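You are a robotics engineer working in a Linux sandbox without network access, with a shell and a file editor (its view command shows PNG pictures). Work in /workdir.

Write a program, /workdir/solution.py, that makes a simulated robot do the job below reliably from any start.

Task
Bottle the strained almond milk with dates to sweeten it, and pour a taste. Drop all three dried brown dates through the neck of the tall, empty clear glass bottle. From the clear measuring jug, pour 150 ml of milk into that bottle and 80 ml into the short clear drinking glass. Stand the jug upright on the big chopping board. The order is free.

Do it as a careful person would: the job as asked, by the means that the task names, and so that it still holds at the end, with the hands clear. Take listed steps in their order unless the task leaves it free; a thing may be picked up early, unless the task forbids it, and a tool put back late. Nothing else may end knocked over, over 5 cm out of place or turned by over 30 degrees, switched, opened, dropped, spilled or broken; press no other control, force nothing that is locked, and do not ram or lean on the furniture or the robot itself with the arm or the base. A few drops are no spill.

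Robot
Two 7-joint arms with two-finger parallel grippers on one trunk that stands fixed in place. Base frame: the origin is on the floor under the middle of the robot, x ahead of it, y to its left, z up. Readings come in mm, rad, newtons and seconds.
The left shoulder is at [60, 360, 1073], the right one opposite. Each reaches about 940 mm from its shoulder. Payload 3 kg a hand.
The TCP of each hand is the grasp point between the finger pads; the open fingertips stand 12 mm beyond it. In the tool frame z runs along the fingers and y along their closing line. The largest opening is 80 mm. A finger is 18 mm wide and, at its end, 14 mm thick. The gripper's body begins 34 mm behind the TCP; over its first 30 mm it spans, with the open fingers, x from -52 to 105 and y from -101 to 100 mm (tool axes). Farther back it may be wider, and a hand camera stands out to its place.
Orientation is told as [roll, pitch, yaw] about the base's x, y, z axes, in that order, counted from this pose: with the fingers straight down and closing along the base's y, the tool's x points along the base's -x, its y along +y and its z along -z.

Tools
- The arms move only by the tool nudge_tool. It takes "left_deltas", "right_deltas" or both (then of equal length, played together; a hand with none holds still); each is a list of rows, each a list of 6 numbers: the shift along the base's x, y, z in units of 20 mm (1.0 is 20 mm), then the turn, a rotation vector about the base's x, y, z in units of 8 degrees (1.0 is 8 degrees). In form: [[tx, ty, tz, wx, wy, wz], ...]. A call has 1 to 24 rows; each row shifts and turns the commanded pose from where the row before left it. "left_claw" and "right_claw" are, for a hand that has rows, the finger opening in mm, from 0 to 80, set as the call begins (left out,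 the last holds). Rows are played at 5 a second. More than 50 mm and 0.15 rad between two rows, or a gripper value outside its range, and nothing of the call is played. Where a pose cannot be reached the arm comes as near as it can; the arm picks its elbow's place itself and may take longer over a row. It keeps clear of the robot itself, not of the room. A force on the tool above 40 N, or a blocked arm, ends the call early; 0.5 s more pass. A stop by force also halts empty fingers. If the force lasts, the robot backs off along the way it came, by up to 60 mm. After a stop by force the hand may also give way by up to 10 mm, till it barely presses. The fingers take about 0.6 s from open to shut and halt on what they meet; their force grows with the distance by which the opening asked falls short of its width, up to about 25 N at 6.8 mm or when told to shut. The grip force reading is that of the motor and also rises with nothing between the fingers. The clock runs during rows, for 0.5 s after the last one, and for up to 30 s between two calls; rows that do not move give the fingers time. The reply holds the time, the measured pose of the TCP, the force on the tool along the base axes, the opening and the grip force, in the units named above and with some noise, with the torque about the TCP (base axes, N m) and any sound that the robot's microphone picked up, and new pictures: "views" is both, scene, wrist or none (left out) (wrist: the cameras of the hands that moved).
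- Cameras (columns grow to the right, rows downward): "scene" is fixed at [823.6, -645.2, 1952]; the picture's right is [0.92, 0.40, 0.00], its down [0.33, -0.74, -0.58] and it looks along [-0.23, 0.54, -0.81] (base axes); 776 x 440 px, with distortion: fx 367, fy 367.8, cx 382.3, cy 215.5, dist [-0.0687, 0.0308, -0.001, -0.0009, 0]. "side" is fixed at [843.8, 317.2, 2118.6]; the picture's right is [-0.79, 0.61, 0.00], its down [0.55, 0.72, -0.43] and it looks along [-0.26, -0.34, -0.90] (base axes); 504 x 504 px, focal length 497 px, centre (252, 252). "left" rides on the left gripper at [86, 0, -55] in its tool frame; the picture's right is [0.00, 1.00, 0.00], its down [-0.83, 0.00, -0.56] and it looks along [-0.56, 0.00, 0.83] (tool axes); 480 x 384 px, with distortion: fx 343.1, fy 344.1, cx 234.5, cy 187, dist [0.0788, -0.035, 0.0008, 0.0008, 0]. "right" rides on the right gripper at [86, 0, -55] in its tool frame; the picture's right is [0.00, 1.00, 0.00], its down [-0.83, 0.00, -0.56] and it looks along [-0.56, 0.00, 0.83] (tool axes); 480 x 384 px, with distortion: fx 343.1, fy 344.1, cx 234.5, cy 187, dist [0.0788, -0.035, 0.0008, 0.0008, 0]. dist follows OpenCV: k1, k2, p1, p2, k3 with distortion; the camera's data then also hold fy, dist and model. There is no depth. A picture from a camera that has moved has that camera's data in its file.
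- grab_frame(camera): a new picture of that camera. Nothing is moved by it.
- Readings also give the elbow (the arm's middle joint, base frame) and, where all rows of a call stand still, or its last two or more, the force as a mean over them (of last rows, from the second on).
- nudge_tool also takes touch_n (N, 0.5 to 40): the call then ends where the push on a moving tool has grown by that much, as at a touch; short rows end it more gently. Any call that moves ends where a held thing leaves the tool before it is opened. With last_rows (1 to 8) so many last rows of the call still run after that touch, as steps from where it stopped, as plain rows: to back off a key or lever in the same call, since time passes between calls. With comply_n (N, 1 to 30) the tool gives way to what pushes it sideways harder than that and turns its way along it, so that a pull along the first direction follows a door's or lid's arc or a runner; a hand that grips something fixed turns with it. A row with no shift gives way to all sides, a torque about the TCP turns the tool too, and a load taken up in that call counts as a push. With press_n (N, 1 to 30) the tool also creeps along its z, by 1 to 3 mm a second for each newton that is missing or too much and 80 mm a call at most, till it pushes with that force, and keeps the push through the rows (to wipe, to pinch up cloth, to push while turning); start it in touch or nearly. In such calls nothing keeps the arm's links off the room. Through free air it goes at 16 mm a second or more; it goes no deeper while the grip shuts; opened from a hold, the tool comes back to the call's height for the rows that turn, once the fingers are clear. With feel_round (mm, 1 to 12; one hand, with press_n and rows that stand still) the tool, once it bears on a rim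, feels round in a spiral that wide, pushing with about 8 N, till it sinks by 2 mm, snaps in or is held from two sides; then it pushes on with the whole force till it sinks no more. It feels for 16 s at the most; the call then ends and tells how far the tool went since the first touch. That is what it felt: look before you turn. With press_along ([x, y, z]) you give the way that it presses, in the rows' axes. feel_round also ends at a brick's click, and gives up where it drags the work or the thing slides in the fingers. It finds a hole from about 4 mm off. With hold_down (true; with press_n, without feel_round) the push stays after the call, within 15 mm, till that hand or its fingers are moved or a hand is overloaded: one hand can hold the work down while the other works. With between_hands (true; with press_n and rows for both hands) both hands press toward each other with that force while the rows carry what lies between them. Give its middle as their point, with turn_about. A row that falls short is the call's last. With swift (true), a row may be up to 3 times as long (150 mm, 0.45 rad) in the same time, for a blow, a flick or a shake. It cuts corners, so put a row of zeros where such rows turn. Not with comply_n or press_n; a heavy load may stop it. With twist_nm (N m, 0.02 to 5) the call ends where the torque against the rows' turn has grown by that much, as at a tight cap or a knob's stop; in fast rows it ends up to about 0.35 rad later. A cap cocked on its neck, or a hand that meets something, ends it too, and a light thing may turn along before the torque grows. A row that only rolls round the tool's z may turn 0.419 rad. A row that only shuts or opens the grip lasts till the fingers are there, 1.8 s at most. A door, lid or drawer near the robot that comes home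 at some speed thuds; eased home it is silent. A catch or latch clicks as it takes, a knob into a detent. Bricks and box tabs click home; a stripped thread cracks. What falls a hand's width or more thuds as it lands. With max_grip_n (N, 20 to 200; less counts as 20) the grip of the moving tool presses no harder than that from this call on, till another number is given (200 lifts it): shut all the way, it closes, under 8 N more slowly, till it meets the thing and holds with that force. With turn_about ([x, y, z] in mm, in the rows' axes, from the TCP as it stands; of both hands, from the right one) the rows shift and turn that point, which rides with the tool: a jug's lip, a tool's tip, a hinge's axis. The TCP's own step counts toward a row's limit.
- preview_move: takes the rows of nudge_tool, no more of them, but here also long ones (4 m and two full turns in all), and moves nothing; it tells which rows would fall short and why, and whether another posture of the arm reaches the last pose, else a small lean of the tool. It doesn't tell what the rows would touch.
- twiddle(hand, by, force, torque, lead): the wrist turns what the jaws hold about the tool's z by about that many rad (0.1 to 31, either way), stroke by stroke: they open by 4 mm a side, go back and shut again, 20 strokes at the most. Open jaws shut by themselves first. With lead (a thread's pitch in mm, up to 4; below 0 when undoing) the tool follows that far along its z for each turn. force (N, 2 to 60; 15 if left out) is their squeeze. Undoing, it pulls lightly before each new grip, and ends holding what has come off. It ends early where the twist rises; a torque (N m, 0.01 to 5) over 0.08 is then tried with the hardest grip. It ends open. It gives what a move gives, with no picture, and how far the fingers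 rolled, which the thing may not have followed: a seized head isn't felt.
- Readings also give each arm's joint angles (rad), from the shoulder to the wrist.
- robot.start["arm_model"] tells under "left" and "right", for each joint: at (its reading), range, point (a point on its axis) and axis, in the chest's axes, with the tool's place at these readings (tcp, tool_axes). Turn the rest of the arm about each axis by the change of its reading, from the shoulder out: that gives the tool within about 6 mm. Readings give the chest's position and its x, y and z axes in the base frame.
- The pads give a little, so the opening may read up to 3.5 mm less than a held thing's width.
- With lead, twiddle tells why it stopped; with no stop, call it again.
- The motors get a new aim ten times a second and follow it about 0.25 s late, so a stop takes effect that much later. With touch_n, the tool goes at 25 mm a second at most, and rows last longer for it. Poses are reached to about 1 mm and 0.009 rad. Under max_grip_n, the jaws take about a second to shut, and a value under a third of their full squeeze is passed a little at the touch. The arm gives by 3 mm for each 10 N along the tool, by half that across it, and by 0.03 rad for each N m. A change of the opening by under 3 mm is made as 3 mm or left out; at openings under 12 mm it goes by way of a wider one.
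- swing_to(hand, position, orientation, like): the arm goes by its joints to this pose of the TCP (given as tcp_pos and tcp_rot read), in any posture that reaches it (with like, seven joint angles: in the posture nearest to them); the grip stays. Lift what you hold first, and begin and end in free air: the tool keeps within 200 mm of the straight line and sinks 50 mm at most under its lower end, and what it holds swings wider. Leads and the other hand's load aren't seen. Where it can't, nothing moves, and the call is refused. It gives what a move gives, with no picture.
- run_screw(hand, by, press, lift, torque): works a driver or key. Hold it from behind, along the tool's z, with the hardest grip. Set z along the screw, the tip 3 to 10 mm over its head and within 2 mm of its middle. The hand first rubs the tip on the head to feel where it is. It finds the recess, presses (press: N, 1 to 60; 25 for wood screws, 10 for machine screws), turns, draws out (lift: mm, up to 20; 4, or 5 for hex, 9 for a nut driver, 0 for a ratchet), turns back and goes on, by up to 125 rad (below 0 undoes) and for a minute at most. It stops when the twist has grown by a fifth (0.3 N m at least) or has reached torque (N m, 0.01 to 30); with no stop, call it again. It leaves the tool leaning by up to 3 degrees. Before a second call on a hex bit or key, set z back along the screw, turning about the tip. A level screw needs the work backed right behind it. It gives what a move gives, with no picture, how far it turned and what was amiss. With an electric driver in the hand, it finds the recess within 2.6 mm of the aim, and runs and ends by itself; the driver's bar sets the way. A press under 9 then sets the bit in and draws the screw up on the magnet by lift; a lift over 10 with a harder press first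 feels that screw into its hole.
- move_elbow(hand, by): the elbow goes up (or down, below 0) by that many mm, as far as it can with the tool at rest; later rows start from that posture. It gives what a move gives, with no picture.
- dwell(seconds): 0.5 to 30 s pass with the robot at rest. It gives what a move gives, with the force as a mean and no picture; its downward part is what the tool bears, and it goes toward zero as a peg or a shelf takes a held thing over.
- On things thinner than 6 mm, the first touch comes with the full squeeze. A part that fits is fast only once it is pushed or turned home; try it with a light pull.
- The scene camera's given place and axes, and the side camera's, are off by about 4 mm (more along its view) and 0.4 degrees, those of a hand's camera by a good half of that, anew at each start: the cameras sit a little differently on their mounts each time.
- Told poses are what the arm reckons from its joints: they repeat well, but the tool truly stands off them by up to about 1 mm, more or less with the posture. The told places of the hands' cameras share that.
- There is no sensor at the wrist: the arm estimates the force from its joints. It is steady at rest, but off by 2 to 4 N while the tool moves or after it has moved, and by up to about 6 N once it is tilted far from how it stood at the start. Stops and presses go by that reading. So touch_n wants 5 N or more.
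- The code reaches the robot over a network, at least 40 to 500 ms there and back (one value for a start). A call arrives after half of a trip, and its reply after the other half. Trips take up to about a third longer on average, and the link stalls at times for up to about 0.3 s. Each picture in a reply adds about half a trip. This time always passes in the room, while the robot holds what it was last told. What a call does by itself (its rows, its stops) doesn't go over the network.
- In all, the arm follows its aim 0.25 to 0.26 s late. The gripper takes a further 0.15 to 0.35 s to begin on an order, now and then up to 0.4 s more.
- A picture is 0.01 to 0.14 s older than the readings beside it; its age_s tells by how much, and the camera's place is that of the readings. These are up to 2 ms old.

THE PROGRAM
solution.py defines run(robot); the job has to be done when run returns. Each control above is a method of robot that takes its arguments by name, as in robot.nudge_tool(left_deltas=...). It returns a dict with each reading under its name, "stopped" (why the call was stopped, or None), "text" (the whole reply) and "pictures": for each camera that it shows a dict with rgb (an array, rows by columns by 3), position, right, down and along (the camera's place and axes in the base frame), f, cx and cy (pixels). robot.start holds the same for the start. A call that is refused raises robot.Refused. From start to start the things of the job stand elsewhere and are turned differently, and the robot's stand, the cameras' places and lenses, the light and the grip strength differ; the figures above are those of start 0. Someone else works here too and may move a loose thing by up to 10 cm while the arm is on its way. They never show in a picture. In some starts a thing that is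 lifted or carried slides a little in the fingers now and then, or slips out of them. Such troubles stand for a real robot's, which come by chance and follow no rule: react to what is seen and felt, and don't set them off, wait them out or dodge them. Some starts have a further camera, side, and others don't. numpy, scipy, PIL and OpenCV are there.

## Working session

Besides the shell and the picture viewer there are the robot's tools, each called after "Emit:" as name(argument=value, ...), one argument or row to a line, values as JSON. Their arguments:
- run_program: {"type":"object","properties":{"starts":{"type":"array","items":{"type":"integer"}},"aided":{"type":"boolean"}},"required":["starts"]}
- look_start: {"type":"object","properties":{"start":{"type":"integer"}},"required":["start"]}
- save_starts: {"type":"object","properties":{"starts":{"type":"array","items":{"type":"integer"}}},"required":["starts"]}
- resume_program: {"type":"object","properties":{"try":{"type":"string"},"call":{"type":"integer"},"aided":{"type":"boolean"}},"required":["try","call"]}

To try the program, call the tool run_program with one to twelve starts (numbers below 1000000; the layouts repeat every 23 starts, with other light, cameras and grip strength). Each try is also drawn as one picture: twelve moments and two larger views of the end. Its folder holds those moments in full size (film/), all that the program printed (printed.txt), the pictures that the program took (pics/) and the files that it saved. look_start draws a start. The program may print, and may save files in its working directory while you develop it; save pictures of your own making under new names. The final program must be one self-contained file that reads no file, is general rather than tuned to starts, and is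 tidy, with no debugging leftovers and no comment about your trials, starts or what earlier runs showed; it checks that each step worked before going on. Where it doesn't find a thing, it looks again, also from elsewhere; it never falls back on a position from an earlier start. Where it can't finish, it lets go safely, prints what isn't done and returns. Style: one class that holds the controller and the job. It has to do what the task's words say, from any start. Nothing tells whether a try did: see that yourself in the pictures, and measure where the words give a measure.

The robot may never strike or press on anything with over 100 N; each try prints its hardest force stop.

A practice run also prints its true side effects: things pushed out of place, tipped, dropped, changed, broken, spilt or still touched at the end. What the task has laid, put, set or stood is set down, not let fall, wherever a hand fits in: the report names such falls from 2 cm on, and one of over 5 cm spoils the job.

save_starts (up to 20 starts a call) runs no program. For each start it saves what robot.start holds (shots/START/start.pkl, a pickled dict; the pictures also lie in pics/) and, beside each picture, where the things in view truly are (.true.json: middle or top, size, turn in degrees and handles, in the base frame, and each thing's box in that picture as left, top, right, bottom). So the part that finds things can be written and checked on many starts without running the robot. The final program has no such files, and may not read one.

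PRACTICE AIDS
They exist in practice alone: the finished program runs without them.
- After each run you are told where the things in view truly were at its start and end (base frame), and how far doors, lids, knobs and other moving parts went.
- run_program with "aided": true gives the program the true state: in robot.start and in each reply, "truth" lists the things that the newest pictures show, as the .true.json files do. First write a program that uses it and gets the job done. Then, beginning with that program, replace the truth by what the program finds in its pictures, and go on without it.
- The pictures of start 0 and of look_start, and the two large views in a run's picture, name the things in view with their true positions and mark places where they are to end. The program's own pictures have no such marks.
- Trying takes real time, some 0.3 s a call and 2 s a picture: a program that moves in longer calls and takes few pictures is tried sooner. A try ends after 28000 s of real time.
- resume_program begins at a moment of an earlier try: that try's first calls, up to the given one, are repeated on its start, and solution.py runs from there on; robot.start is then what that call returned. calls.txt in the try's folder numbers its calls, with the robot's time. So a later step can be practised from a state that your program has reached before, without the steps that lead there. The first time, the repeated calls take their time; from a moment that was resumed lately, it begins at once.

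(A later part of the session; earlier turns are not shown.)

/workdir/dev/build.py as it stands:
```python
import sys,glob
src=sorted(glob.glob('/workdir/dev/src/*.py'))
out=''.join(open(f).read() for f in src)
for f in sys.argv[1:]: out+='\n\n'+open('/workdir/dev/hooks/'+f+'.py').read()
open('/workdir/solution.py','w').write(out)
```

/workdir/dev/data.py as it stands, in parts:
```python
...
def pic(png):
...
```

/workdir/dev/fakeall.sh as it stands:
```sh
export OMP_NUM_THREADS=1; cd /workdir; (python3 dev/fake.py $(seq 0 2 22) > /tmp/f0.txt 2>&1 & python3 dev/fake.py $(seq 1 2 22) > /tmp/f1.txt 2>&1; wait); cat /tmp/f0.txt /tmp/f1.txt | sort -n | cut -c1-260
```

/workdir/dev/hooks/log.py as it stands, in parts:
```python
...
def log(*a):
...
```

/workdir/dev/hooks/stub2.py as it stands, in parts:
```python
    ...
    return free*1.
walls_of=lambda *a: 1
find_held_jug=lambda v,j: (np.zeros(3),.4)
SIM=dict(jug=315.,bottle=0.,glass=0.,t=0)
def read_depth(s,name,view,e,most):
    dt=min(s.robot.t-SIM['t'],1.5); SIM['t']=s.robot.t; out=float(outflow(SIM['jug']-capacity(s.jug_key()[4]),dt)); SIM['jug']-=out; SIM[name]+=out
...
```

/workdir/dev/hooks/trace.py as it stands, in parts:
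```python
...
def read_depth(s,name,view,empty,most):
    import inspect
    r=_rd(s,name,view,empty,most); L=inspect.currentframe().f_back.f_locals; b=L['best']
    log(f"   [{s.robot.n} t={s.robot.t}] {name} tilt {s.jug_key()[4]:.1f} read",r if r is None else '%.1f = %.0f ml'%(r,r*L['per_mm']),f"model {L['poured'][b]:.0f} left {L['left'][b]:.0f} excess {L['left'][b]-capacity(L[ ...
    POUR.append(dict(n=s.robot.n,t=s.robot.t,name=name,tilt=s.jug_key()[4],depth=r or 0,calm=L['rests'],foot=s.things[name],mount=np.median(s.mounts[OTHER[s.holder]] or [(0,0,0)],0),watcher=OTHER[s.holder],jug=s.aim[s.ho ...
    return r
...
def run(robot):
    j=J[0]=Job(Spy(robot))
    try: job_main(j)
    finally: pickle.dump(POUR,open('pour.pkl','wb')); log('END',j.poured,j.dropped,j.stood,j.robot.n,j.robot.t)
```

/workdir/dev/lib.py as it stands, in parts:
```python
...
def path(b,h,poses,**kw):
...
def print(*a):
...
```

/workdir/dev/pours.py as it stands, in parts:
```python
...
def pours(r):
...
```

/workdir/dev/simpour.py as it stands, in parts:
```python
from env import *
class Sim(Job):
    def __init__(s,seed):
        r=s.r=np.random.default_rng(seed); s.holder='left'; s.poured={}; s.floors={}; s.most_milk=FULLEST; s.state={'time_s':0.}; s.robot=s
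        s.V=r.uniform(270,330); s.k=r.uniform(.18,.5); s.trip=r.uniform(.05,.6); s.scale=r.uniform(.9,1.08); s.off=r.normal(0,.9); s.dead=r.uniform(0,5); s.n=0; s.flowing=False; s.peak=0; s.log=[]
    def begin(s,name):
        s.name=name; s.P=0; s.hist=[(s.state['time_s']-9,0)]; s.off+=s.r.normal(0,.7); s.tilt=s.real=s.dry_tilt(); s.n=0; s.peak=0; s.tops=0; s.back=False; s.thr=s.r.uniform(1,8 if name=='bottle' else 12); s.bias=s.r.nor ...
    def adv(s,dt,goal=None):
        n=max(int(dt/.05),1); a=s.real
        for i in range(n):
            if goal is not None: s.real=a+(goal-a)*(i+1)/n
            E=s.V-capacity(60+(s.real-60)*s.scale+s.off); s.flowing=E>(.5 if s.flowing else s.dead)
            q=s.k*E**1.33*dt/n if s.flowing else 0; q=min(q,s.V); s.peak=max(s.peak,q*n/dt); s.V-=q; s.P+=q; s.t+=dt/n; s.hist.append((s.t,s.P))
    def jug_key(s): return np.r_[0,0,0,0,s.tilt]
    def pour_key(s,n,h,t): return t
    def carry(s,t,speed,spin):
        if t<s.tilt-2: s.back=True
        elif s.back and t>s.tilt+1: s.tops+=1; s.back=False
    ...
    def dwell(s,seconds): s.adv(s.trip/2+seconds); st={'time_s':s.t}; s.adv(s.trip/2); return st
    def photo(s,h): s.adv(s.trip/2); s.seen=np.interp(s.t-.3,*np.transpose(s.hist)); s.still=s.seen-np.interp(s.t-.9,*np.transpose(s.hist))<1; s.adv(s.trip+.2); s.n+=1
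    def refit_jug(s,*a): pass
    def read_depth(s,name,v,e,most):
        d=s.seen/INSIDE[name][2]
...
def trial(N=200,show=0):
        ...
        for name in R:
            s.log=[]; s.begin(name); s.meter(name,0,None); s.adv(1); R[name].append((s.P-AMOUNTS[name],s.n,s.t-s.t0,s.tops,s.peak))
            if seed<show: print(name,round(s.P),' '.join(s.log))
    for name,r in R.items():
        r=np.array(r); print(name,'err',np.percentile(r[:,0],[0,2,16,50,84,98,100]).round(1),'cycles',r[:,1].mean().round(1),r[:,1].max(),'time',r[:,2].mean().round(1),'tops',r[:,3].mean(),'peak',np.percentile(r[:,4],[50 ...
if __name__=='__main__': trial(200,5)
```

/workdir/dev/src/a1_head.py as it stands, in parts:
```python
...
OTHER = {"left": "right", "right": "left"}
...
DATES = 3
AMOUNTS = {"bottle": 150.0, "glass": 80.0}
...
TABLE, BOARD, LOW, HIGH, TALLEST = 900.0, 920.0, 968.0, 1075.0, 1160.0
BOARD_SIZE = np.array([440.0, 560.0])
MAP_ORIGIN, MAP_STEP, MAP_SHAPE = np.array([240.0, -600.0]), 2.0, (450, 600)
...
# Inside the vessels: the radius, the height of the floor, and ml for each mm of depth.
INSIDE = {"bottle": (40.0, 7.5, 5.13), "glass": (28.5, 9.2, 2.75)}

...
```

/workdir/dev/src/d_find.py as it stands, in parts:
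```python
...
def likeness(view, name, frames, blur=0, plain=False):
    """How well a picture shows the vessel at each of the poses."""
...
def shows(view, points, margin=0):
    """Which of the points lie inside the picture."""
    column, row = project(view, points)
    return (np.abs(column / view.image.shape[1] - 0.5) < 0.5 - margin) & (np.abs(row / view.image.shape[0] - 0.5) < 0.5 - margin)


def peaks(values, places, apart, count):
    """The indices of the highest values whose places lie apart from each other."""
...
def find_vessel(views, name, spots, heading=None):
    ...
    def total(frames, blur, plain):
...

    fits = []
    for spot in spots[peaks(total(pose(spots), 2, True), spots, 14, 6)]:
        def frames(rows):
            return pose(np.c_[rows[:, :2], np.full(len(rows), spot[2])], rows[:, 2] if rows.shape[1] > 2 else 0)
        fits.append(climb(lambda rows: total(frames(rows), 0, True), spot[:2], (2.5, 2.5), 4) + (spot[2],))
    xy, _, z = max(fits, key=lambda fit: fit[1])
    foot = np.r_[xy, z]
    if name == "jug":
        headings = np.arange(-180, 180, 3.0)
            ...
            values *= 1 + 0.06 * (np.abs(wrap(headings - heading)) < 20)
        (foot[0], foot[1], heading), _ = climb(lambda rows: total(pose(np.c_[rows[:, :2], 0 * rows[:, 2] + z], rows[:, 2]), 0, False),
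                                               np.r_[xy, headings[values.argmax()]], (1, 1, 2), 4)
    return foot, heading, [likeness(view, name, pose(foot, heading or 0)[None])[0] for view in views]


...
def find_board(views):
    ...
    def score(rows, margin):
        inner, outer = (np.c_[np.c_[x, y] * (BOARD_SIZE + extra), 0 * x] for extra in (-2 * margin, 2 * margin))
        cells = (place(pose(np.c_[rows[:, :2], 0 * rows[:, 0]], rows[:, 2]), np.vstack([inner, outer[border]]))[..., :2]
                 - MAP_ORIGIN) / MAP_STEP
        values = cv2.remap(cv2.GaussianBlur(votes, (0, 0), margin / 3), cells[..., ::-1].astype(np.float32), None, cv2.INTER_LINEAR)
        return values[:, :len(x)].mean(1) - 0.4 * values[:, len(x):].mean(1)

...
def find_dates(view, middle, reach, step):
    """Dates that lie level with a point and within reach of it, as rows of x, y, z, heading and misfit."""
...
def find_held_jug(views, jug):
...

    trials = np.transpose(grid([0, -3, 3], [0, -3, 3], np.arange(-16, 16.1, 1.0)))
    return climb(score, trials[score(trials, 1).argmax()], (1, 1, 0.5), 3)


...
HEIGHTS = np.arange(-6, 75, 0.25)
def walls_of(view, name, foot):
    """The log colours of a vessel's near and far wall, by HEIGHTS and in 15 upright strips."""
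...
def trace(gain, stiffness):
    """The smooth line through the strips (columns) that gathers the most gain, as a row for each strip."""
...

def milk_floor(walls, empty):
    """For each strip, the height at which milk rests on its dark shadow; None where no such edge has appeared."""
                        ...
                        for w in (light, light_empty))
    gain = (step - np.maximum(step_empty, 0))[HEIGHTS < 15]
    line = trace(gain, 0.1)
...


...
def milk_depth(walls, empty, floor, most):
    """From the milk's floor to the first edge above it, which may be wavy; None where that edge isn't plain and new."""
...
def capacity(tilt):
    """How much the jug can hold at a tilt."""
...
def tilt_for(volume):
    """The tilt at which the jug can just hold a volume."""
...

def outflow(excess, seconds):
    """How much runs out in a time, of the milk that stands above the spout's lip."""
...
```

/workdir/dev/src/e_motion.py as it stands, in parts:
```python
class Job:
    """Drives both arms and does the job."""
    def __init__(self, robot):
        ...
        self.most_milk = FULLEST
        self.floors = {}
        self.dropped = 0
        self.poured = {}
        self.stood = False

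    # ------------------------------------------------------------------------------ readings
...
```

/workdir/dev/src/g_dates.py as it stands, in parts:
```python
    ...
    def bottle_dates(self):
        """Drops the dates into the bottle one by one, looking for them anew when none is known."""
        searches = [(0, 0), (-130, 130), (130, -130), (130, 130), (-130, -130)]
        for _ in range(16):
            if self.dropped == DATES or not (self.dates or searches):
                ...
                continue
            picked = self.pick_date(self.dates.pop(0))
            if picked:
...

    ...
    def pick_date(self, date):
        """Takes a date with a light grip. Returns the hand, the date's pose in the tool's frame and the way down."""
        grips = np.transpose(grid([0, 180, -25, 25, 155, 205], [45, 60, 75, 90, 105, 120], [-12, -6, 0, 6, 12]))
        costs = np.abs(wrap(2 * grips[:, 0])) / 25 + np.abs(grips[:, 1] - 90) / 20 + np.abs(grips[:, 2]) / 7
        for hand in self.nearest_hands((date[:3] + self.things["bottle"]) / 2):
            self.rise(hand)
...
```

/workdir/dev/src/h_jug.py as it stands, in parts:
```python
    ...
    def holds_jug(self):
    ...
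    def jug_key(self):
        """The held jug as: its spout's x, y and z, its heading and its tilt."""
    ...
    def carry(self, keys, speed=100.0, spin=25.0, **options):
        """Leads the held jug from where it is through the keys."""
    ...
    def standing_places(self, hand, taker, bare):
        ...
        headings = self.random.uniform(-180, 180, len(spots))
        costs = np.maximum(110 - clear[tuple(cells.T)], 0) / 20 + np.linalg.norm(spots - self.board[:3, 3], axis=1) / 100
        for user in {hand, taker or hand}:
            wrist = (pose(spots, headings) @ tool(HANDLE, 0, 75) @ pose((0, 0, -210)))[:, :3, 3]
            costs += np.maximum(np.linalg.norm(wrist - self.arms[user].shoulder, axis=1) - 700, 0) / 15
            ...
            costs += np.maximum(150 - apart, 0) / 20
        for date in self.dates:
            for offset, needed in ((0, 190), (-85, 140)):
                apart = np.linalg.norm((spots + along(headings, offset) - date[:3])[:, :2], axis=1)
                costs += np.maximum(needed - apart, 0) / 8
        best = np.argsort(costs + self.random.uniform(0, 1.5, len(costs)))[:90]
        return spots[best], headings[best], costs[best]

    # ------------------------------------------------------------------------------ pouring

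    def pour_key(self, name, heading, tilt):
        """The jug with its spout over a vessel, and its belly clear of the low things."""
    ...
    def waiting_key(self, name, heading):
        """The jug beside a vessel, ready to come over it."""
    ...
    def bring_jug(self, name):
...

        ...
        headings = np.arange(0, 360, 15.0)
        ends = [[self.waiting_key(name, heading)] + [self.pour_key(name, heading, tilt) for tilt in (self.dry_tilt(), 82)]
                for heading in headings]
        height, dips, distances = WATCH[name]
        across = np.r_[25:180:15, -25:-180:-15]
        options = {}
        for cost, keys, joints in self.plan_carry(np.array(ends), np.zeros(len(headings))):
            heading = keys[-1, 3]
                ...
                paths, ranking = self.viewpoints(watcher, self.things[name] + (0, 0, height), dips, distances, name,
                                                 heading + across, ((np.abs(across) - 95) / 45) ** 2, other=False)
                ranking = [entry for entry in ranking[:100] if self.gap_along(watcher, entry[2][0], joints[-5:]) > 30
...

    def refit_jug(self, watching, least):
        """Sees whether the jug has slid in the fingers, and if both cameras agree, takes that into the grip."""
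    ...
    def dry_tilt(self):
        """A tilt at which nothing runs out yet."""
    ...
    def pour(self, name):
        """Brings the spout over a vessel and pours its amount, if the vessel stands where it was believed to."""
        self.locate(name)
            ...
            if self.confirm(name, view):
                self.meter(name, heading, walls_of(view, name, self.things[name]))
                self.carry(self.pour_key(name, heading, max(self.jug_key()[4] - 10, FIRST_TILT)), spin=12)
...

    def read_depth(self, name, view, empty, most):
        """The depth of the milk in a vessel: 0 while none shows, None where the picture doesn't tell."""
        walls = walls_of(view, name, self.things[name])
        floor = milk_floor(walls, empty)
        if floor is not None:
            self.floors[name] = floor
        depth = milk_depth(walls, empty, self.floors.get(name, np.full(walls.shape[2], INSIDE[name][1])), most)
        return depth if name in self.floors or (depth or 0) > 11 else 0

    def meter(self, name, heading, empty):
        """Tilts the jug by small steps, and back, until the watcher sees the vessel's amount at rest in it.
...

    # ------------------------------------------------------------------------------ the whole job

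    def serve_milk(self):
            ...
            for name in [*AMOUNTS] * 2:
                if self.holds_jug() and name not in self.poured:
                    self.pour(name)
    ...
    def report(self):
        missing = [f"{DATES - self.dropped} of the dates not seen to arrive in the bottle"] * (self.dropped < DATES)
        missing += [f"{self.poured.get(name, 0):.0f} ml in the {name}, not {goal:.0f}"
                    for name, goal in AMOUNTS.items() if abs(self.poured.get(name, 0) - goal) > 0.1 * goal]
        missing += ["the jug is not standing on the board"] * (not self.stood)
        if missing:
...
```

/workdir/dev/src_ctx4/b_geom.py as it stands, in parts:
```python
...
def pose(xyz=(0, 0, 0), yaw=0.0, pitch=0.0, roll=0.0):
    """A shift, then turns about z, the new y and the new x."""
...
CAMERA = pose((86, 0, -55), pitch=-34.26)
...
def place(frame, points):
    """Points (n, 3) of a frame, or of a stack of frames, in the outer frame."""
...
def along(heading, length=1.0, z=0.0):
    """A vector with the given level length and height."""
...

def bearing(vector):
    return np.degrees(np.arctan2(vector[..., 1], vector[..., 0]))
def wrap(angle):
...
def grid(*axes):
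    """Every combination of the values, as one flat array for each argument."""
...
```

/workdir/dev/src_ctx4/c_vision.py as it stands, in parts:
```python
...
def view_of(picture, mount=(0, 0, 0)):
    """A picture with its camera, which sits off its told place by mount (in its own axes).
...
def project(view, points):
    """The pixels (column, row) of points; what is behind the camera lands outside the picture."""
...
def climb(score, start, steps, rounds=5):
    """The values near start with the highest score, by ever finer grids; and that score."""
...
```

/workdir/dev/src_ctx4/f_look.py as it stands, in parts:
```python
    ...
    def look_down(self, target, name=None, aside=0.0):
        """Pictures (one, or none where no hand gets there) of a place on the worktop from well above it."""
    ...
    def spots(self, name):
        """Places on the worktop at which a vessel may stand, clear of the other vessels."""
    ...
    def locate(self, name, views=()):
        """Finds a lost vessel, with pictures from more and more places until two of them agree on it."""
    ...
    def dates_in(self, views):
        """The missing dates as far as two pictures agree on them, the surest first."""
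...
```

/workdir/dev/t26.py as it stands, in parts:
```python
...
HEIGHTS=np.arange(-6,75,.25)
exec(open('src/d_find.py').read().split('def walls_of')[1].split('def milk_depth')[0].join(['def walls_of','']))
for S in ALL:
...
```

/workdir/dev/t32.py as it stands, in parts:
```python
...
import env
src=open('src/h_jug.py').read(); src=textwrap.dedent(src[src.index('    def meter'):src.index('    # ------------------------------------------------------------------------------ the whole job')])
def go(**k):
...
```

```bash
cd /workdir/dev; cat >> hooks/trace.py <<'E'
_dp=Job.date_paths
def date_paths(s,hand,date,grips):
    if len(grips)==1 and getattr(s,'_g',None)!=(hand,*grips[0],round(date[0]/20)): s._g=(hand,*grips[0],round(date[0]/20)); log('   grip',hand,grips[0],date[:4].round(),'reach %.0f'%np.linalg.norm((date[:3]-s.arms[hand].shoulder)[:2]))
    return _dp(s,hand,date,grips)
Job.date_paths=date_paths
E
python3 build.py log stub2 trace; time bash fakeall.sh | cut -c1-120; grep -H "grip " /tmp/fake/0_*/log.txt | sed 's/.*fake\///; s/\/log.txt://' | sort -k100 | awk '{print $NF, $0}' | sort -n | tail -32
```

```text
0 145 78 cpu 6 sim 204 drops 3 noroute 0 notarr 0 take:True | bring bottle:-150 | pour bottle:None | bring glass:-45 | p
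Done: the dates and about 145 ml are in the bottle, about 80 ml in the glass, and the jug stands on the board.
Done: the dates and about 146 ml are in the bottle, about 78 ml in the glass, and the jug stands on the board.
Done: the dates and about 146 ml are in the bottle, about 78 ml in the glass, and the jug stands on the board.
Done: the dates and about 146 ml are in the bottle, about 78 ml in the glass, and the jug stands on the board.
Done: the dates and about 146 ml are in the bottle, about 81 ml in the glass, and the jug stands on the board.
Done: the dates and about 147 ml are in the bottle, about 77 ml in the glass, and the jug stands on the board.
Done: the dates and about 147 ml are in the bottle, about 77 ml in the glass, and the jug stands on the board.
Done: the dates and about 147 ml are in the bottle, about 78 ml in the glass, and the jug stands on the board.
Done: the dates and about 147 ml are in the bottle, about 78 ml in the glass, and the jug stands on the board.
Done: the dates and about 147 ml are in the bottle, about 78 ml in the glass, and the jug stands on the board.
Done: the dates and about 147 ml are in the bottle, about 78 ml in the glass, and the jug stands on the board.
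Done: the dates and about 147 ml are in the bottle, about 78 ml in the glass, and the jug stands on the board.
Done: the dates and about 147 ml are in the bottle, about 79 ml in the glass, and the jug stands on the board.
Done: the dates and about 147 ml are in the bottle, about 79 ml in the glass, and the jug stands on the board.
Done: the dates and about 147 ml are in the bottle, about 79 ml in the glass, and the jug stands on the board.
Done: the dates and about 148 ml are in the bottle, about 77 ml in the glass, and the jug stands on the board.
Done: the dates and about 148 ml are in the bottle, about 77 ml in the glass, and the jug stands on the board.
Done: the dates and about 148 ml are in the bottle, about 78 ml in the glass, and the jug stands on the board.
Done: the dates and about 148 ml are in the bottle, about 79 ml in the glass, and the jug stands on the board.
Done: the dates and about 148 ml are in the bottle, about 80 ml in the glass, and the jug stands on the board.
Done: the dates and about 149 ml are in the bottle, about 77 ml in the glass, and the jug stands on the board.
Done: the dates and about 150 ml are in the bottle, about 77 ml in the glass, and the jug stands on the board.
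Done: the dates and about 151 ml are in the bottle, about 77 ml in the glass, and the jug stands on the board.
1 148 78 cpu 6 sim 199 drops 3 noroute 0 notarr 0 take:True | bring bottle:-135 | pour bottle:None | bring glass:-45 | p
2 151 78 cpu 5 sim 208 drops 3 noroute 0 notarr 0 take:True | bring bottle:-135 | pour bottle:None | bring glass:-150 | 
3 148 78 cpu 6 sim 205 drops 3 noroute 0 notarr 0 take:True | bring bottle:-150 | pour bottle:None | bring glass:-45 | p
4 149 78 cpu 5 sim 217 drops 3 noroute 0 notarr 0 take:True | bring bottle:-135 | pour bottle:None | bring glass:-150 | 
5 144 78 cpu 6 sim 228 drops 3 noroute 0 notarr 0 take:True | bring bottle:None | pour bottle:None | bring glass:-30 | p
6 144 80 cpu 5 sim 207 drops 3 noroute 0 notarr 0 take:True | bring bottle:-120 | pour bottle:None | bring glass:-165 | 
7 146 79 cpu 5 sim 200 drops 3 noroute 0 notarr 0 take:True | bring bottle:-135 | pour bottle:None | bring glass:-45 | p
8 147 79 cpu 6 sim 214 drops 3 noroute 0 notarr 0 take:True | bring bottle:-150 | pour bottle:None | bring glass:-45 | p
9 145 79 cpu 6 sim 205 drops 3 noroute 0 notarr 0 take:True | bring bottle:-135 | pour bottle:None | bring glass:-45 | p
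10 149 78 cpu 6 sim 209 drops 3 noroute 0 notarr 0 take:True | bring bottle:-150 | pour bottle:None | bring glass:-60 | 
11 146 78 cpu 6 sim 195 drops 3 noroute 0 notarr 0 take:True | bring bottle:-135 | pour bottle:None | bring glass:-45 | 
12 150 80 cpu 6 sim 233 drops 3 noroute 0 notarr 0 turn left:None | take:True | bring bottle:-135 | pour bottle:None | b
13 146 79 cpu 6 sim 207 drops 3 noroute 0 notarr 0 take:True | bring bottle:-150 | pour bottle:None | bring glass:-60 | 
14 145 78 cpu 6 sim 231 drops 3 noroute 0 notarr 0 turn left:None | take:True | bring bottle:-150 | pour bottle:None | b
15 147 78 cpu 6 sim 228 drops 3 noroute 0 notarr 1 turn left:None | take:True | bring bottle:-105 | pour bottle:None | b
16 150 78 cpu 6 sim 209 drops 3 noroute 0 notarr 0 take:True | bring bottle:-135 | pour bottle:None | bring glass:-60 | 
17 147 78 cpu 6 sim 227 drops 3 noroute 0 notarr 0 turn left:None | take:True | bring bottle:-135 | pour bottle:None | b
18 148 80 cpu 6 sim 213 drops 3 noroute 0 notarr 0 take:True | bring bottle:-135 | pour bottle:None | bring glass:15 | p
19 147 76 cpu 6 sim 194 drops 3 noroute 0 notarr 0 take:True | bring bottle:-150 | pour bottle:None | bring glass:-45 | 
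20 149 78 cpu 6 sim 190 drops 3 noroute 0 notarr 0 take:True | bring bottle:-105 | pour bottle:None | bring glass:-45 | 
21 145 79 cpu 6 sim 203 drops 3 noroute 0 notarr 0 take:True | bring bottle:-150 | pour bottle:None | bring glass:-60 | 
22 144 80 cpu 6 sim 242 drops 3 noroute 0 notarr 0 turn left:None | take:True | bring bottle:-150 | pour bottle:None | b
739 0_17   grip right [ 0. 90.  0.] [ 759. -121.  928.   90.] reach 739
739 0_4   grip right [ 0. 90.  0.] [ 759. -121.  928.   90.] reach 739
740 0_17   grip right [ 0. 90.  0.] [ 792. -248.  928.   91.] reach 740
740 0_4   grip right [ 0. 90.  0.] [ 792. -248.  928.   91.] reach 740
750 0_0   grip right [ 0. 90.  0.] [ 792. -198.  928.   91.] reach 750
750 0_1   grip right [180.  90.   0.] [ 792. -198.  928.   91.] reach 750
750 0_11   grip right [180.  90.   0.] [ 792. -198.  928.   91.] reach 750
750 0_12   grip right [ 0. 90.  0.] [ 792. -198.  928.   91.] reach 750
750 0_16   grip right [ 0. 90.  0.] [ 792. -198.  928.   91.] reach 750
750 0_21   grip right [ 0. 90.  0.] [ 792. -198.  928.   91.] reach 750
750 0_22   grip right [ 0. 90.  0.] [ 792. -198.  928.   91.] reach 750
750 0_3   grip right [180.  90.   0.] [ 792. -198.  928.   91.] reach 750
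756 0_1   grip right [ 0. 90.  0.] [759. -71. 928.  90.] reach 756
756 0_11   grip right [ 0. 90.  0.] [759. -71. 928.  90.] reach 756
756 0_12   grip right [ 0. 90.  0.] [759. -71. 928.  90.] reach 756
756 0_16   grip right [ 0. 90.  0.] [759. -71. 928.  90.] reach 756
756 0_21   grip right [ 0. 90.  0.] [759. -71. 928.  90.] reach 756
756 0_22   grip right [ 0. 90.  0.] [759. -71. 928.  90.] reach 756
756 0_3   grip right [ 0. 90.  0.] [759. -71. 928.  90.] reach 756
756 0_7   grip right [ 0. 90.  0.] [768. -96. 928. 105.] reach 756
757 0_0   grip right [ 0. 90.  0.] [759. -71. 928.  90.] reach 757
762 0_9   grip right [ 0. 90.  0.] [ 792. -148.  928.   91.] reach 762
775 0_14   grip right [ 0. 90.  0.] [ 817. -194.  928.   93.] reach 775
776 0_14   grip right [ 0. 90.  0.] [779. -68. 928.  93.] reach 776
777 0_9   grip right [ 0. 90.  0.] [759. -21. 928.  90.] reach 777
785 0_7   grip right [180.  90.   0.] [ 831. -211.  928.  105.] reach 785
799 0_6   grip right [ 0. 90. -6.] [ 842. -198.  928.   91.] reach 799
803 0_6   grip right [180. 120.  -6.] [809. -71. 928.  90.] reach 803
810 0_15   grip right [ 0. 90. -6.] [ 842. -148.  928.   91.] reach 810
810 0_20   grip right [ 0. 90. -6.] [ 842. -148.  928.   91.] reach 810
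822 0_15   grip right [180. 120.   0.] [809. -21. 928.  90.] reach 822
822 0_20   grip right [180. 120.   0.] [809. -21. 928.  90.] reach 822
real	1m11.084s
user	2m13.769s
sys	0m0.580s
```

```bash
cd /workdir/dev; cat > t37.py <<'E'
from env import *
for n in (204,206,218,220,233,242,244):
    p=pic(f'/workdir/runs/022_start84/pics/{n}_right.png'); v=view_of(p)
    C=np.eye(4); C[:3,0]=-v.axes[1]; C[:3,1]=v.axes[0]; C[:3,2]=v.axes[2]; C[:3,3]=v.eye
    T=C@np.linalg.inv(CAMERA)
    print(n,T[:3,3],'z',T[:3,2],'y heading',bearing(T[:3,1]).round(1),'y z',T[2,1].round(2), find_dates(v,np.array([840,-150,928.]),60,.6))
E
python3 t37.py; grep -E "stand_jug|confirm jug" ../runs/022_start84/log.txt
```

```text
204 [ 754.26  -56.38 1119.71] z [ 0.02  0.33 -0.95] y heading 33.5 y z 0.21 []
206 [793.8  -36.87 982.52] z [ 0.03  0.33 -0.94] y heading 32.8 y z 0.21 []
218 [ 751.92  -60.94 1118.98] z [-0.06  0.51 -0.86] y heading 17.3 y z 0.1 []
220 [793.13 -45.28 977.44] z [-0.02  0.51 -0.86] y heading 12.6 y z 0.1 []
233 [ 754.58  -60.79 1119.17] z [-0.12  0.49 -0.87] y heading 14.0 y z 0.0 [[ 893.23 -109.41  928.     93.25    4.55]]
242 [ 749.61  -59.3  1119.64] z [-0.06  0.51 -0.86] y heading 16.8 y z 0.1 []
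244 [792.02 -42.73 977.14] z [-0.09  0.5  -0.86] y heading 20.2 y z 0.1 []
   [11] confirm jug True [856.62 269.5  900.  ] shift [-2.31  0.44] 156.8 
   [21] confirm jug True [817.16 287.62 900.  ] shift [-3.31  1.  ] 44.2 
   [25] confirm jug True [818.22 287.18 900.  ] shift [ 1.06 -0.44] 43.5 
   [120] confirm jug True [586.56 -56.4  920.  ] shift [-1.62 -0.62] 2.5 
[120 t=192.2] stand_jug [] -> True 53.7s
```

```bash
cd /workdir/dev; cat > t38.py <<'E'
from pours import *
for r in sorted(glob.glob('/workdir/runs/02[02]_*')):
    r=os.path.basename(r)
    if not os.path.exists(f'/workdir/runs/{r}/pour.pkl'): continue
    try: SS=pours(r)
    except Exception as e: print(r,e); continue
    for S in SS:
        L=lambda f,d=(0,0,0): likeness(view_of(pic(f),S['mount']),S['name'],pose(S['foot']+d)[None])[0]
        l0=L(S['empty']); l=np.array([L(p['file']) for p in S['rows']])
        v=view_of(pic(S['rows'][3]['file']),S['mount'])
        off=likeness(v,S['name'],pose(S['foot']+along(np.arange(0,360,30),50)))
        print(r,S['name'],'%.2f'%l0,'min ratio %.2f'%(l.min()/l0),'moved 50: max ratio %.2f median %.2f'%(off.max()/l0,np.median(off)/l0))
E
python3 t38.py
```

```text
020_start54 bottle 0.60 min ratio 0.77 moved 50: max ratio 0.23 median 0.04
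020_start55 bottle 0.60 min ratio 0.78 moved 50: max ratio 0.36 median 0.02
020_start56 bottle 0.63 min ratio 0.73 moved 50: max ratio 0.24 median 0.01
020_start57 bottle 0.66 min ratio 0.74 moved 50: max ratio 0.30 median -0.02
020_start59 bottle 0.54 min ratio 0.65 moved 50: max ratio 0.33 median 0.06
020_start62 bottle 0.60 min ratio 0.68 moved 50: max ratio 0.37 median 0.04
020_start64 bottle 0.63 min ratio 0.77 moved 50: max ratio 0.34 median 0.02
020_start65 bottle 0.62 min ratio 0.71 moved 50: max ratio 0.25 median 0.01
020_start67 bottle 0.59 min ratio 0.80 moved 50: max ratio 0.41 median 0.01
020_start69 bottle 0.52 min ratio 0.95 moved 50: max ratio 0.67 median 0.03
020_start70 bottle 0.62 min ratio 0.82 moved 50: max ratio 0.42 median 0.06
020_start72 bottle 0.67 min ratio 0.78 moved 50: max ratio 0.45 median 0.03
022_start54 bottle 0.60 min ratio 0.72 moved 50: max ratio 0.16 median 0.05
022_start54 glass 0.60 min ratio 0.96 moved 50: max ratio 0.13 median -0.02
022_start55 bottle 0.69 min ratio 0.66 moved 50: max ratio 0.27 median 0.05
022_start55 glass 0.76 min ratio 0.86 moved 50: max ratio 0.18 median -0.10
022_start56 bottle 0.63 min ratio 0.72 moved 50: max ratio 0.18 median 0.01
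022_start56 glass 0.71 min ratio 0.92 moved 50: max ratio 0.16 median -0.02
022_start57 bottle 0.66 min ratio 0.70 moved 50: max ratio 0.21 median 0.01
022_start57 glass 0.71 min ratio 0.91 moved 50: max ratio 0.26 median -0.07
022_start62 bottle 0.61 min ratio 0.69 moved 50: max ratio 0.29 median 0.05
022_start62 glass 0.64 min ratio 0.87 moved 50: max ratio 0.18 median -0.02
022_start65 bottle 0.63 min ratio 0.65 moved 50: max ratio 0.26 median 0.06
022_start65 glass 0.74 min ratio 0.90 moved 50: max ratio 0.12 median 0.00
022_start74 bottle 0.59 min ratio 0.74 moved 50: max ratio 0.20 median -0.02
022_start74 glass 0.62 min ratio 0.83 moved 50: max ratio 0.26 median -0.01
022_start81 bottle 0.63 min ratio 0.70 moved 50: max ratio 0.32 median 0.00
022_start81 glass 0.51 min ratio 1.01 moved 50: max ratio 0.24 median 0.01
022_start83 bottle 0.63 min ratio 0.65 moved 50: max ratio 0.15 median 0.04
022_start83 glass 0.54 min ratio 0.92 moved 50: max ratio 0.39 median -0.07
022_start84 bottle 0.69 min ratio 0.67 moved 50: max ratio 0.32 median 0.04
022_start84 glass 0.52 min ratio 0.87 moved 50: max ratio 0.32 median 0.00
022_start86 bottle 0.61 min ratio 0.71 moved 50: max ratio 0.27 median -0.01
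022_start86 glass 0.79 min ratio 0.93 moved 50: max ratio 0.13 median -0.05
022_start91 bottle 0.61 min ratio 0.64 moved 50: max ratio 0.30 median 0.03
022_start91 glass 0.52 min ratio 0.83 moved 50: max ratio 0.21 median -0.00
```

```bash
cd /workdir/dev; cp -r src src_ctx5; python3 - <<'E'
import re
def sub(f,a,b):
    s=open(f).read(); assert s.count(a)==1,(f,a,s.count(a)); open(f,'w').write(s.replace(a,b))
sub('src/a1_head.py','"glass": (28.5, 9.2, 2.75)','"glass": (28.5, 10.5, 2.53)')
f='src/d_find.py'
sub(f,'''    column, row = project(view, points)
    return (np.abs(column / view.image.shape[1] - 0.5) < 0.5 - margin) & (np.abs(row / view.image.shape[0] - 0.5) < 0.5 - margin)
''','''    (column, row), (height, width) = project(view, points), view.image.shape[:2]
    return np.maximum(np.abs(column / width - 0.5), np.abs(row / height - 0.5)) < 0.5 - margin
''')
sub(f,'''    fits = []
    for spot in spots[peaks(total(pose(spots), 2, True), spots, 14, 6)]:
        def frames(rows):
            return pose(np.c_[rows[:, :2], np.full(len(rows), spot[2])], rows[:, 2] if rows.shape[1] > 2 else 0)
        fits.append(climb(lambda rows: total(frames(rows), 0, True), spot[:2], (2.5, 2.5), 4) + (spot[2],))
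    xy, _, z = max(fits, key=lambda fit: fit[1])
    foot = np.r_[xy, z]
''','''    def settle(spot):
        xy, score = climb(lambda rows: total(pose(at_height(rows, spot[2])), 0, True), spot[:2], (2.5, 2.5), 4)
        return np.r_[xy, spot[2]], score

    foot, _ = max(map(settle, spots[peaks(total(pose(spots), 2, True), spots, 14, 6)]), key=lambda fit: fit[1])
''')
sub(f,'''        (foot[0], foot[1], heading), _ = climb(lambda rows: total(pose(np.c_[rows[:, :2], 0 * rows[:, 2] + z], rows[:, 2]), 0, False),
                                               np.r_[xy, headings[values.argmax()]], (1, 1, 2), 4)
''','''        best, _ = climb(lambda rows: total(pose(at_height(rows, foot[2]), rows[:, 2]), 0, False),
                        np.r_[foot[:2], headings[values.argmax()]], (1, 1, 2), 4)
        foot[:2], heading = best[:2], best[2]
''')
sub(f,'''        inner, outer = (np.c_[np.c_[x, y] * (BOARD_SIZE + extra), 0 * x] for extra in (-2 * margin, 2 * margin))
        cells = (place(pose(np.c_[rows[:, :2], 0 * rows[:, 0]], rows[:, 2]), np.vstack([inner, outer[border]]))[..., :2]
                 - MAP_ORIGIN) / MAP_STEP
        values = cv2.remap(cv2.GaussianBlur(votes, (0, 0), margin / 3), cells[..., ::-1].astype(np.float32), None, cv2.INTER_LINEAR)
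''','''        inner, outer = (at_height(np.c_[x, y] * (BOARD_SIZE + extra), 0) for extra in (-2 * margin, 2 * margin))
        points = place(pose(at_height(rows, BOARD), rows[:, 2]), np.vstack([inner, outer[border]]))
        cells = ((points[..., :2] - MAP_ORIGIN) / MAP_STEP)[..., ::-1].astype(np.float32)
        values = cv2.remap(cv2.GaussianBlur(votes, (0, 0), margin / 3), cells, None, cv2.INTER_LINEAR)
''')
sub(f,'np.arange(-16, 16.1, 1.0)','np.arange(-22, 22.1, 1.0)')
sub(f,'''def milk_floor(walls, empty):''','''def milk_floor(walls, empty, expected):''')
sub(f,'[HEIGHTS < 15]','[HEIGHTS < expected + 8]')
s=open(f).read(); i=s.index('def outflow(')
open(f,'w').write(s[:i]+'''def guesses_of(likely, poured):
    """Guesses of how much the jug has left, each with how much it has poured and how badly it fits the pictures."""
    left = np.arange(likely + 120, 0, -1)
    return SimpleNamespace(left=left, poured=np.full(len(left), poured), misfit=1e-4 * np.abs(left - likely))


def drain(guesses, tilt, seconds):
    """For each guess, lets the milk that stands above the spout's lip run for a time."""
    above = np.maximum(guesses.left - capacity(tilt), 0)
    flow = above * (1 - (1 + 0.1 * seconds * above ** (1 / 3)) ** -3)
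    guesses.left, guesses.poured = guesses.left - flow, guesses.poured + flow


def weigh(guesses, depth, per_mm, weight):
    """Charges each guess with how far it is off a depth that was seen; a thin layer looks thicker, or not at all."""
    expected = guesses.poured / per_mm
    if depth:
        error = np.abs(np.maximum(expected, 5.5) - depth) + 2 * (guesses.poured < 1)
    else:
        error = np.maximum(expected - 2, 0)
    guesses.misfit = 0.65 * guesses.misfit + weight * np.minimum(error, 5)
''')
sub('src/b_geom.py','''def bearing(vector):''','''def at_height(rows, z):
    """Points with the x and y that begin each row."""
    return np.c_[rows[:, :2], np.full(len(rows), z)]


def bearing(vector):''')
sub('src/e_motion.py','''        self.poured = {}
''','''        self.poured = {}
        self.served = set()
''')
f='src/g_dates.py'
s=open(f).read(); i=s.index('        searches = [(0, 0)'); j=s.index('            picked = self.pick_date')
open(f,'w').write(s[:i]+'''        places = [(0, 0, 0), (-130, 130, 0), (130, -130, 0), (130, 130, 0), (-130, -130, 0)]
        fruitless = 0
        for attempt in range(24):
            if self.dropped == DATES or fruitless == len(places):
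                break
            self.locate("bottle")
            if not self.dates:
                middle, aside = self.board[:3, 3] + places[fruitless], self.random.uniform(20, 45)
                self.dates = self.dates_in(self.look_down(middle, aside=aside) + self.look_down(middle, aside=-aside))
                fruitless += not self.dates
                continue
'''.replace('for attempt in','for _ in')+s[j:])
sub(f,'''        grips = np.transpose(grid([0, 180, -25, 25, 155, 205], [45, 60, 75, 90, 105, 120], [-12, -6, 0, 6, 12]))
        costs = np.abs(wrap(2 * grips[:, 0])) / 25 + np.abs(grips[:, 1] - 90) / 20 + np.abs(grips[:, 2]) / 7
''','''        end, turn, dip, roll = grid([0, 180], [0, -12, 12, -24, 24], np.arange(45, 136, 15), [0, -6, 6, -12, 12])
        grips, costs = np.c_[end + turn, dip, roll], (turn / 10) ** 2 + np.abs(dip - 90) / 20 + (roll / 7) ** 2
''')
f='src/h_jug.py'
sub(f,'''        costs = np.maximum(110 - clear[tuple(cells.T)], 0) / 20 + np.linalg.norm(spots - self.board[:3, 3], axis=1) / 100
''','''        costs = np.maximum(110 - clear[tuple(cells.T)], 0) / 20
        costs += np.linalg.norm(spots - self.board[:3, 3], axis=1) / 100
''')
sub(f,'''        for date in self.dates:
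            for offset, needed in ((0, 190), (-85, 140)):
                apart = np.linalg.norm((spots + along(headings, offset) - date[:3])[:, :2], axis=1)
                costs += np.maximum(needed - apart, 0) / 8
''','''        for date in self.dates:
            # Each date needs room for the hand, and less of it for the forearm.
            shoulder = min((arm.shoulder for arm in self.arms.values()), key=lambda at: np.linalg.norm(at - date[:3]))
            forearm = date[:3] + along(bearing(shoulder - date[:3]), 200)
            for point, offset, needed, weight in ((date[:3], 0, 190, 8), (date[:3], -85, 140, 8), (forearm, 0, 130, 40)):
                apart = np.linalg.norm((spots + along(headings, offset) - point)[:, :2], axis=1)
                costs += np.maximum(needed - apart, 0) / weight
''')
sub(f,'''        ends = [[self.waiting_key(name, heading)] + [self.pour_key(name, heading, tilt) for tilt in (self.dry_tilt(), 82)]
                for heading in headings]
''','''        ends = [[self.waiting_key(name, heading), self.pour_key(name, heading, self.dry_tilt()),
                 self.pour_key(name, heading, 82)] for heading in headings]
''')
sub(f,'''        options = {}
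''','''        costs = ((np.abs(across) - 95) / 45) ** 2
        if name in self.poured:
            costs += self.random.uniform(0, 3, len(costs))
        options = {}
''')
sub(f,'heading + across, ((np.abs(across) - 95) / 45) ** 2, other=False)','heading + across, costs, other=False)')
sub(f,'self.meter(name, heading, walls_of(view, name, self.things[name]))','self.meter(name, heading, view)')
sub(f,'"""Brings the spout over a vessel and pours its amount, if','"""Brings the spout over a vessel and pours what it lacks, if')
sub(f,'''        walls = walls_of(view, name, self.things[name])
        floor = milk_floor(walls, empty)
        if floor is not None:
            self.floors[name] = floor
        depth = milk_depth(walls, empty, self.floors.get(name, np.full(walls.shape[2], INSIDE[name][1])), most)
        return depth if name in self.floors or (depth or 0) > 11 else 0
''','''        walls, expected = walls_of(view, name, self.things[name]), INSIDE[name][1]
        floor = milk_floor(walls, empty, expected)
        if floor is not None:
            self.floor = floor
        if self.floor is not None:
            return milk_depth(walls, empty, self.floor, most)
        depth = milk_depth(walls, empty, np.full(walls.shape[2], expected), most)
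        return depth if depth and depth > 11 else 0

    def tilt_jug(self, name, heading, tilt, spin):
        """Turns the jug about its spout over a vessel, or waits a moment where it has that tilt already."""
        if abs(tilt - self.jug_key()[4]) > 0.1:
            return self.carry(self.pour_key(name, heading, tilt), speed=30, spin=spin)
        self.state = self.robot.dwell(seconds=0.5)
        return self.holds_jug()
''')
sub('src/e_motion.py','self.floors = {}','self.floor = None')
s=open(f).read(); i=s.index('    def meter('); j=s.index('    # ------------------------------------------------------------------------------ the whole job')
open(f,'w').write(s[:i]+'''    def meter(self, name, heading, view):
        """Tilts the jug by small steps, and back, until the watcher sees the vessel's amount at rest in it.

        How much the jug holds isn't known, so many guesses of it run alongside, and the one that explains
        the latest depths best sets the next step.
        """
        goal, per_mm, standing = AMOUNTS[name], INSIDE[name][2], pose(self.things[name])[None]
        empty, first_likeness = walls_of(view, name, self.things[name]), likeness(view, name, standing)[0]
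        self.floor, left, amount, rests = None, self.most_milk, 0.0, 0
        if name in self.poured:
            empty = np.zeros_like(empty)
            amount = per_mm * (self.read_depth(name, view, empty, 50) or 0)
            if not amount:
                return
        guesses = guesses_of(left, amount)
        for _ in range(45):
            tilt, began, lack = self.jug_key()[4], self.state["time_s"], goal - amount
            if rests >= 3 and lack < 0.9 * per_mm + 1:
                break
            # Near the goal the jug tips back, and three pictures are taken while the milk comes to rest.
            rests = rests + 1 if 0 < rests < 3 or lack < 2 + 0.6 * max(left - capacity(tilt), 0) else 0
            excess = -80 if rests else min(lack + 1, 0.45 * lack + 8, 43)
            if not self.tilt_jug(name, heading, tilt if rests > 1 else tilt_for(left - excess), 8 if rests else 2.5):
                break
            view = self.photo(OTHER[self.holder])
            if likeness(view, name, standing)[0] < 0.4 * first_likeness:
                break
            if not rests:
                self.refit_jug(view, 3.5)
            drain(guesses, tilt, self.state["time_s"] - began - 0.6)
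            drain(guesses, self.jug_key()[4], 0.6)
            depth = self.read_depth(name, view, empty, guesses.poured[guesses.misfit.argmin()] / per_mm + 22)
            if depth is not None:
                weigh(guesses, depth, per_mm, 3 if rests else 1)
            best = guesses.misfit.argmin()
            left, amount = guesses.left[best], guesses.poured[best]
            if depth or name in self.poured:
                self.poured[name] = amount
            if depth and rests > 1 and depth * per_mm > 0.93 * goal:
                self.served.add(name)
        self.most_milk = min(self.most_milk, left + 30)

'''+s[j:])
sub(f,'if self.holds_jug() and name not in self.poured:','if self.holds_jug() and name not in self.served:')
sub(f,'''        missing += [f"{self.poured.get(name, 0):.0f} ml in the {name}, not {goal:.0f}"
                    for name, goal in AMOUNTS.items() if abs(self.poured.get(name, 0) - goal) > 0.1 * goal]
''','''        missing += [f"{goal:.0f} ml not seen in the {name}, which holds about {self.poured.get(name, 0):.0f}"
                    for name, goal in AMOUNTS.items() if name not in self.served or self.poured[name] > 1.1 * goal]
''')
# hooks
f='hooks/trace.py'
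sub(f,'''L=inspect.currentframe().f_back.f_locals; b=L['best']''','''L=inspect.currentframe().f_back.f_locals
    if 'guesses' not in L: log('   top-up read',r); return r
    G=L['guesses']; b=G.misfit.argmin()''')
sub(f,'''model {L['poured'][b]:.0f} left {L['left'][b]:.0f} excess {L['left'][b]-capacity(L['tilt']):.0f}''','''model {G.poured[b]:.0f} left {G.left[b]:.0f} excess {G.left[b]-capacity(s.jug_key()[4]):.0f}''')
sub(f,'np.mean(s.floors.get(name,-9))','(-9 if s.floor is None else s.floor.mean())')
sub(f,"log('END',j.poured,","log('END',j.poured,j.served,")
f='hooks/stub2.py'
sub(f,'walls_of=lambda *a: 1','walls_of=lambda *a: 1\nlikeness=lambda *a: [.6]\ndef outflow(e,t):\n    a=max(e,0); return a*(1-(1+.1*t*a**(1/3))**-3)')
f='simpour.py'
sub(f,'s.floors={};','s.served=set(); s.things={"bottle":np.zeros(3),"glass":np.zeros(3)};')
sub(f,'class Sim(Job):','import env; env.walls_of=lambda *a: 1; env.likeness=lambda *a: [.6]\nclass Sim(Job):\n    def holds_jug(s): return True')
sub(f,'s.tops,s.peak))','s.tops,s.peak,name in s.served))')
sub(f,"[50,100]).round(0))","[50,100]).round(0),'served',r[:,5].mean())")
E
awk 'length>120 {print FILENAME": "FNR": "length}' src/*.py; python3 simpour.py; grep "held refit" ../runs/022_start54/log.txt
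```

```text
src/h_jug.py: 212: 121
bottle 151 56.1:0/0 57.4:0/0 58.7:2/0 60.1:16/24 61.3:37/5 62.7:58/40 64.1:79/75 65.4:99/99 66.1:115/113 66.8:128/123 67.3:136/138 67.6:143/138 67.9:148/144 62.4:151/152 62.4:151/150 62.4:151/151
glass 77 68.5:1/0 70.9:19/18 72.1:38/40 73.0:50/48 73.7:61/64 74.1:68/69 74.4:73/76 67.7:77/78 67.7:77/78 67.7:77/78
bottle 149 56.1:0/0 57.4:0/0 58.7:1/0 60.1:15/30 61.3:40/38 62.7:65/64 64.1:90/91 65.0:109/107 65.7:124/125 66.1:133/139 66.4:140/130 66.8:145/146 61.5:149/148 61.5:149/149 61.5:149/149
glass 79 67.4:17/18 68.3:34/30 69.4:49/49 69.9:59/56 70.5:67/67 70.9:73/73 70.9:77/77 65.1:79/78 65.1:79/79 65.1:79/79
bottle 150 56.1:0/0 57.4:0/0 58.7:3/33 60.0:19/28 61.3:40/43 62.7:62/65 64.2:84/85 65.2:103/107 66.0:116/118 66.6:125/122 67.2:134/143 67.2:138/136 68.0:144/138 68.0:149/150 62.7:150/150 62.7:150/151 62.7:150/151
glass 78 68.8:5/0 71.2:27/25 72.2:43/43 73.2:56/54 73.8:65/63 74.6:71/71 74.9:76/72 68.1:78/79 68.1:78/79 68.1:78/77
bottle 153 56.1:0/0 57.4:0/0 58.7:0/0 60.1:0/0 61.5:0/0 63.1:8/27 64.6:30/26 66.1:56/50 67.8:84/84 69.4:109/111 70.1:125/123 70.9:137/137 71.3:146/143 71.5:151/157 65.5:153/153 65.5:153/153 65.5:153/154
glass 82 72.4:2/0 75.4:27/28 76.7:46/41 78.4:62/61 79.2:73/75 79.6:79/79 70.9:82/81 70.9:82/82 70.9:82/82
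bottle 153 56.1:0/0 57.4:0/0 58.7:0/0 60.1:6/25 61.4:24/25 62.9:49/38 64.4:74/62 65.9:99/94 67.1:119/112 67.9:133/130 68.3:142/144 68.6:148/144 68.7:151/150 63.4:153/154 63.4:153/150 63.4:153/152
glass 79 69.5:6/0 72.1:35/38 72.5:48/47 73.7:60/61 74.2:69/72 74.5:74/74 74.9:77/78 68.1:79/79 68.1:79/79 68.1:79/81
bottle err [-7.1 -5.9 -3.3 -0.4  2.6  7.9 13.7] cycles 15.9 21.0 time 33.4 tops 0.095 peak [23. 31.] served 1.0
glass err [-3.6 -3.3 -2.4 -1.1  0.8  4.5  8.7] cycles 11.1 19.0 time 24.9 tops 0.26 peak [21. 28.] served 1.0
   held refit (array([-1.25,  1.  , 12.38]), np.float64(1.0667919750213624))
```

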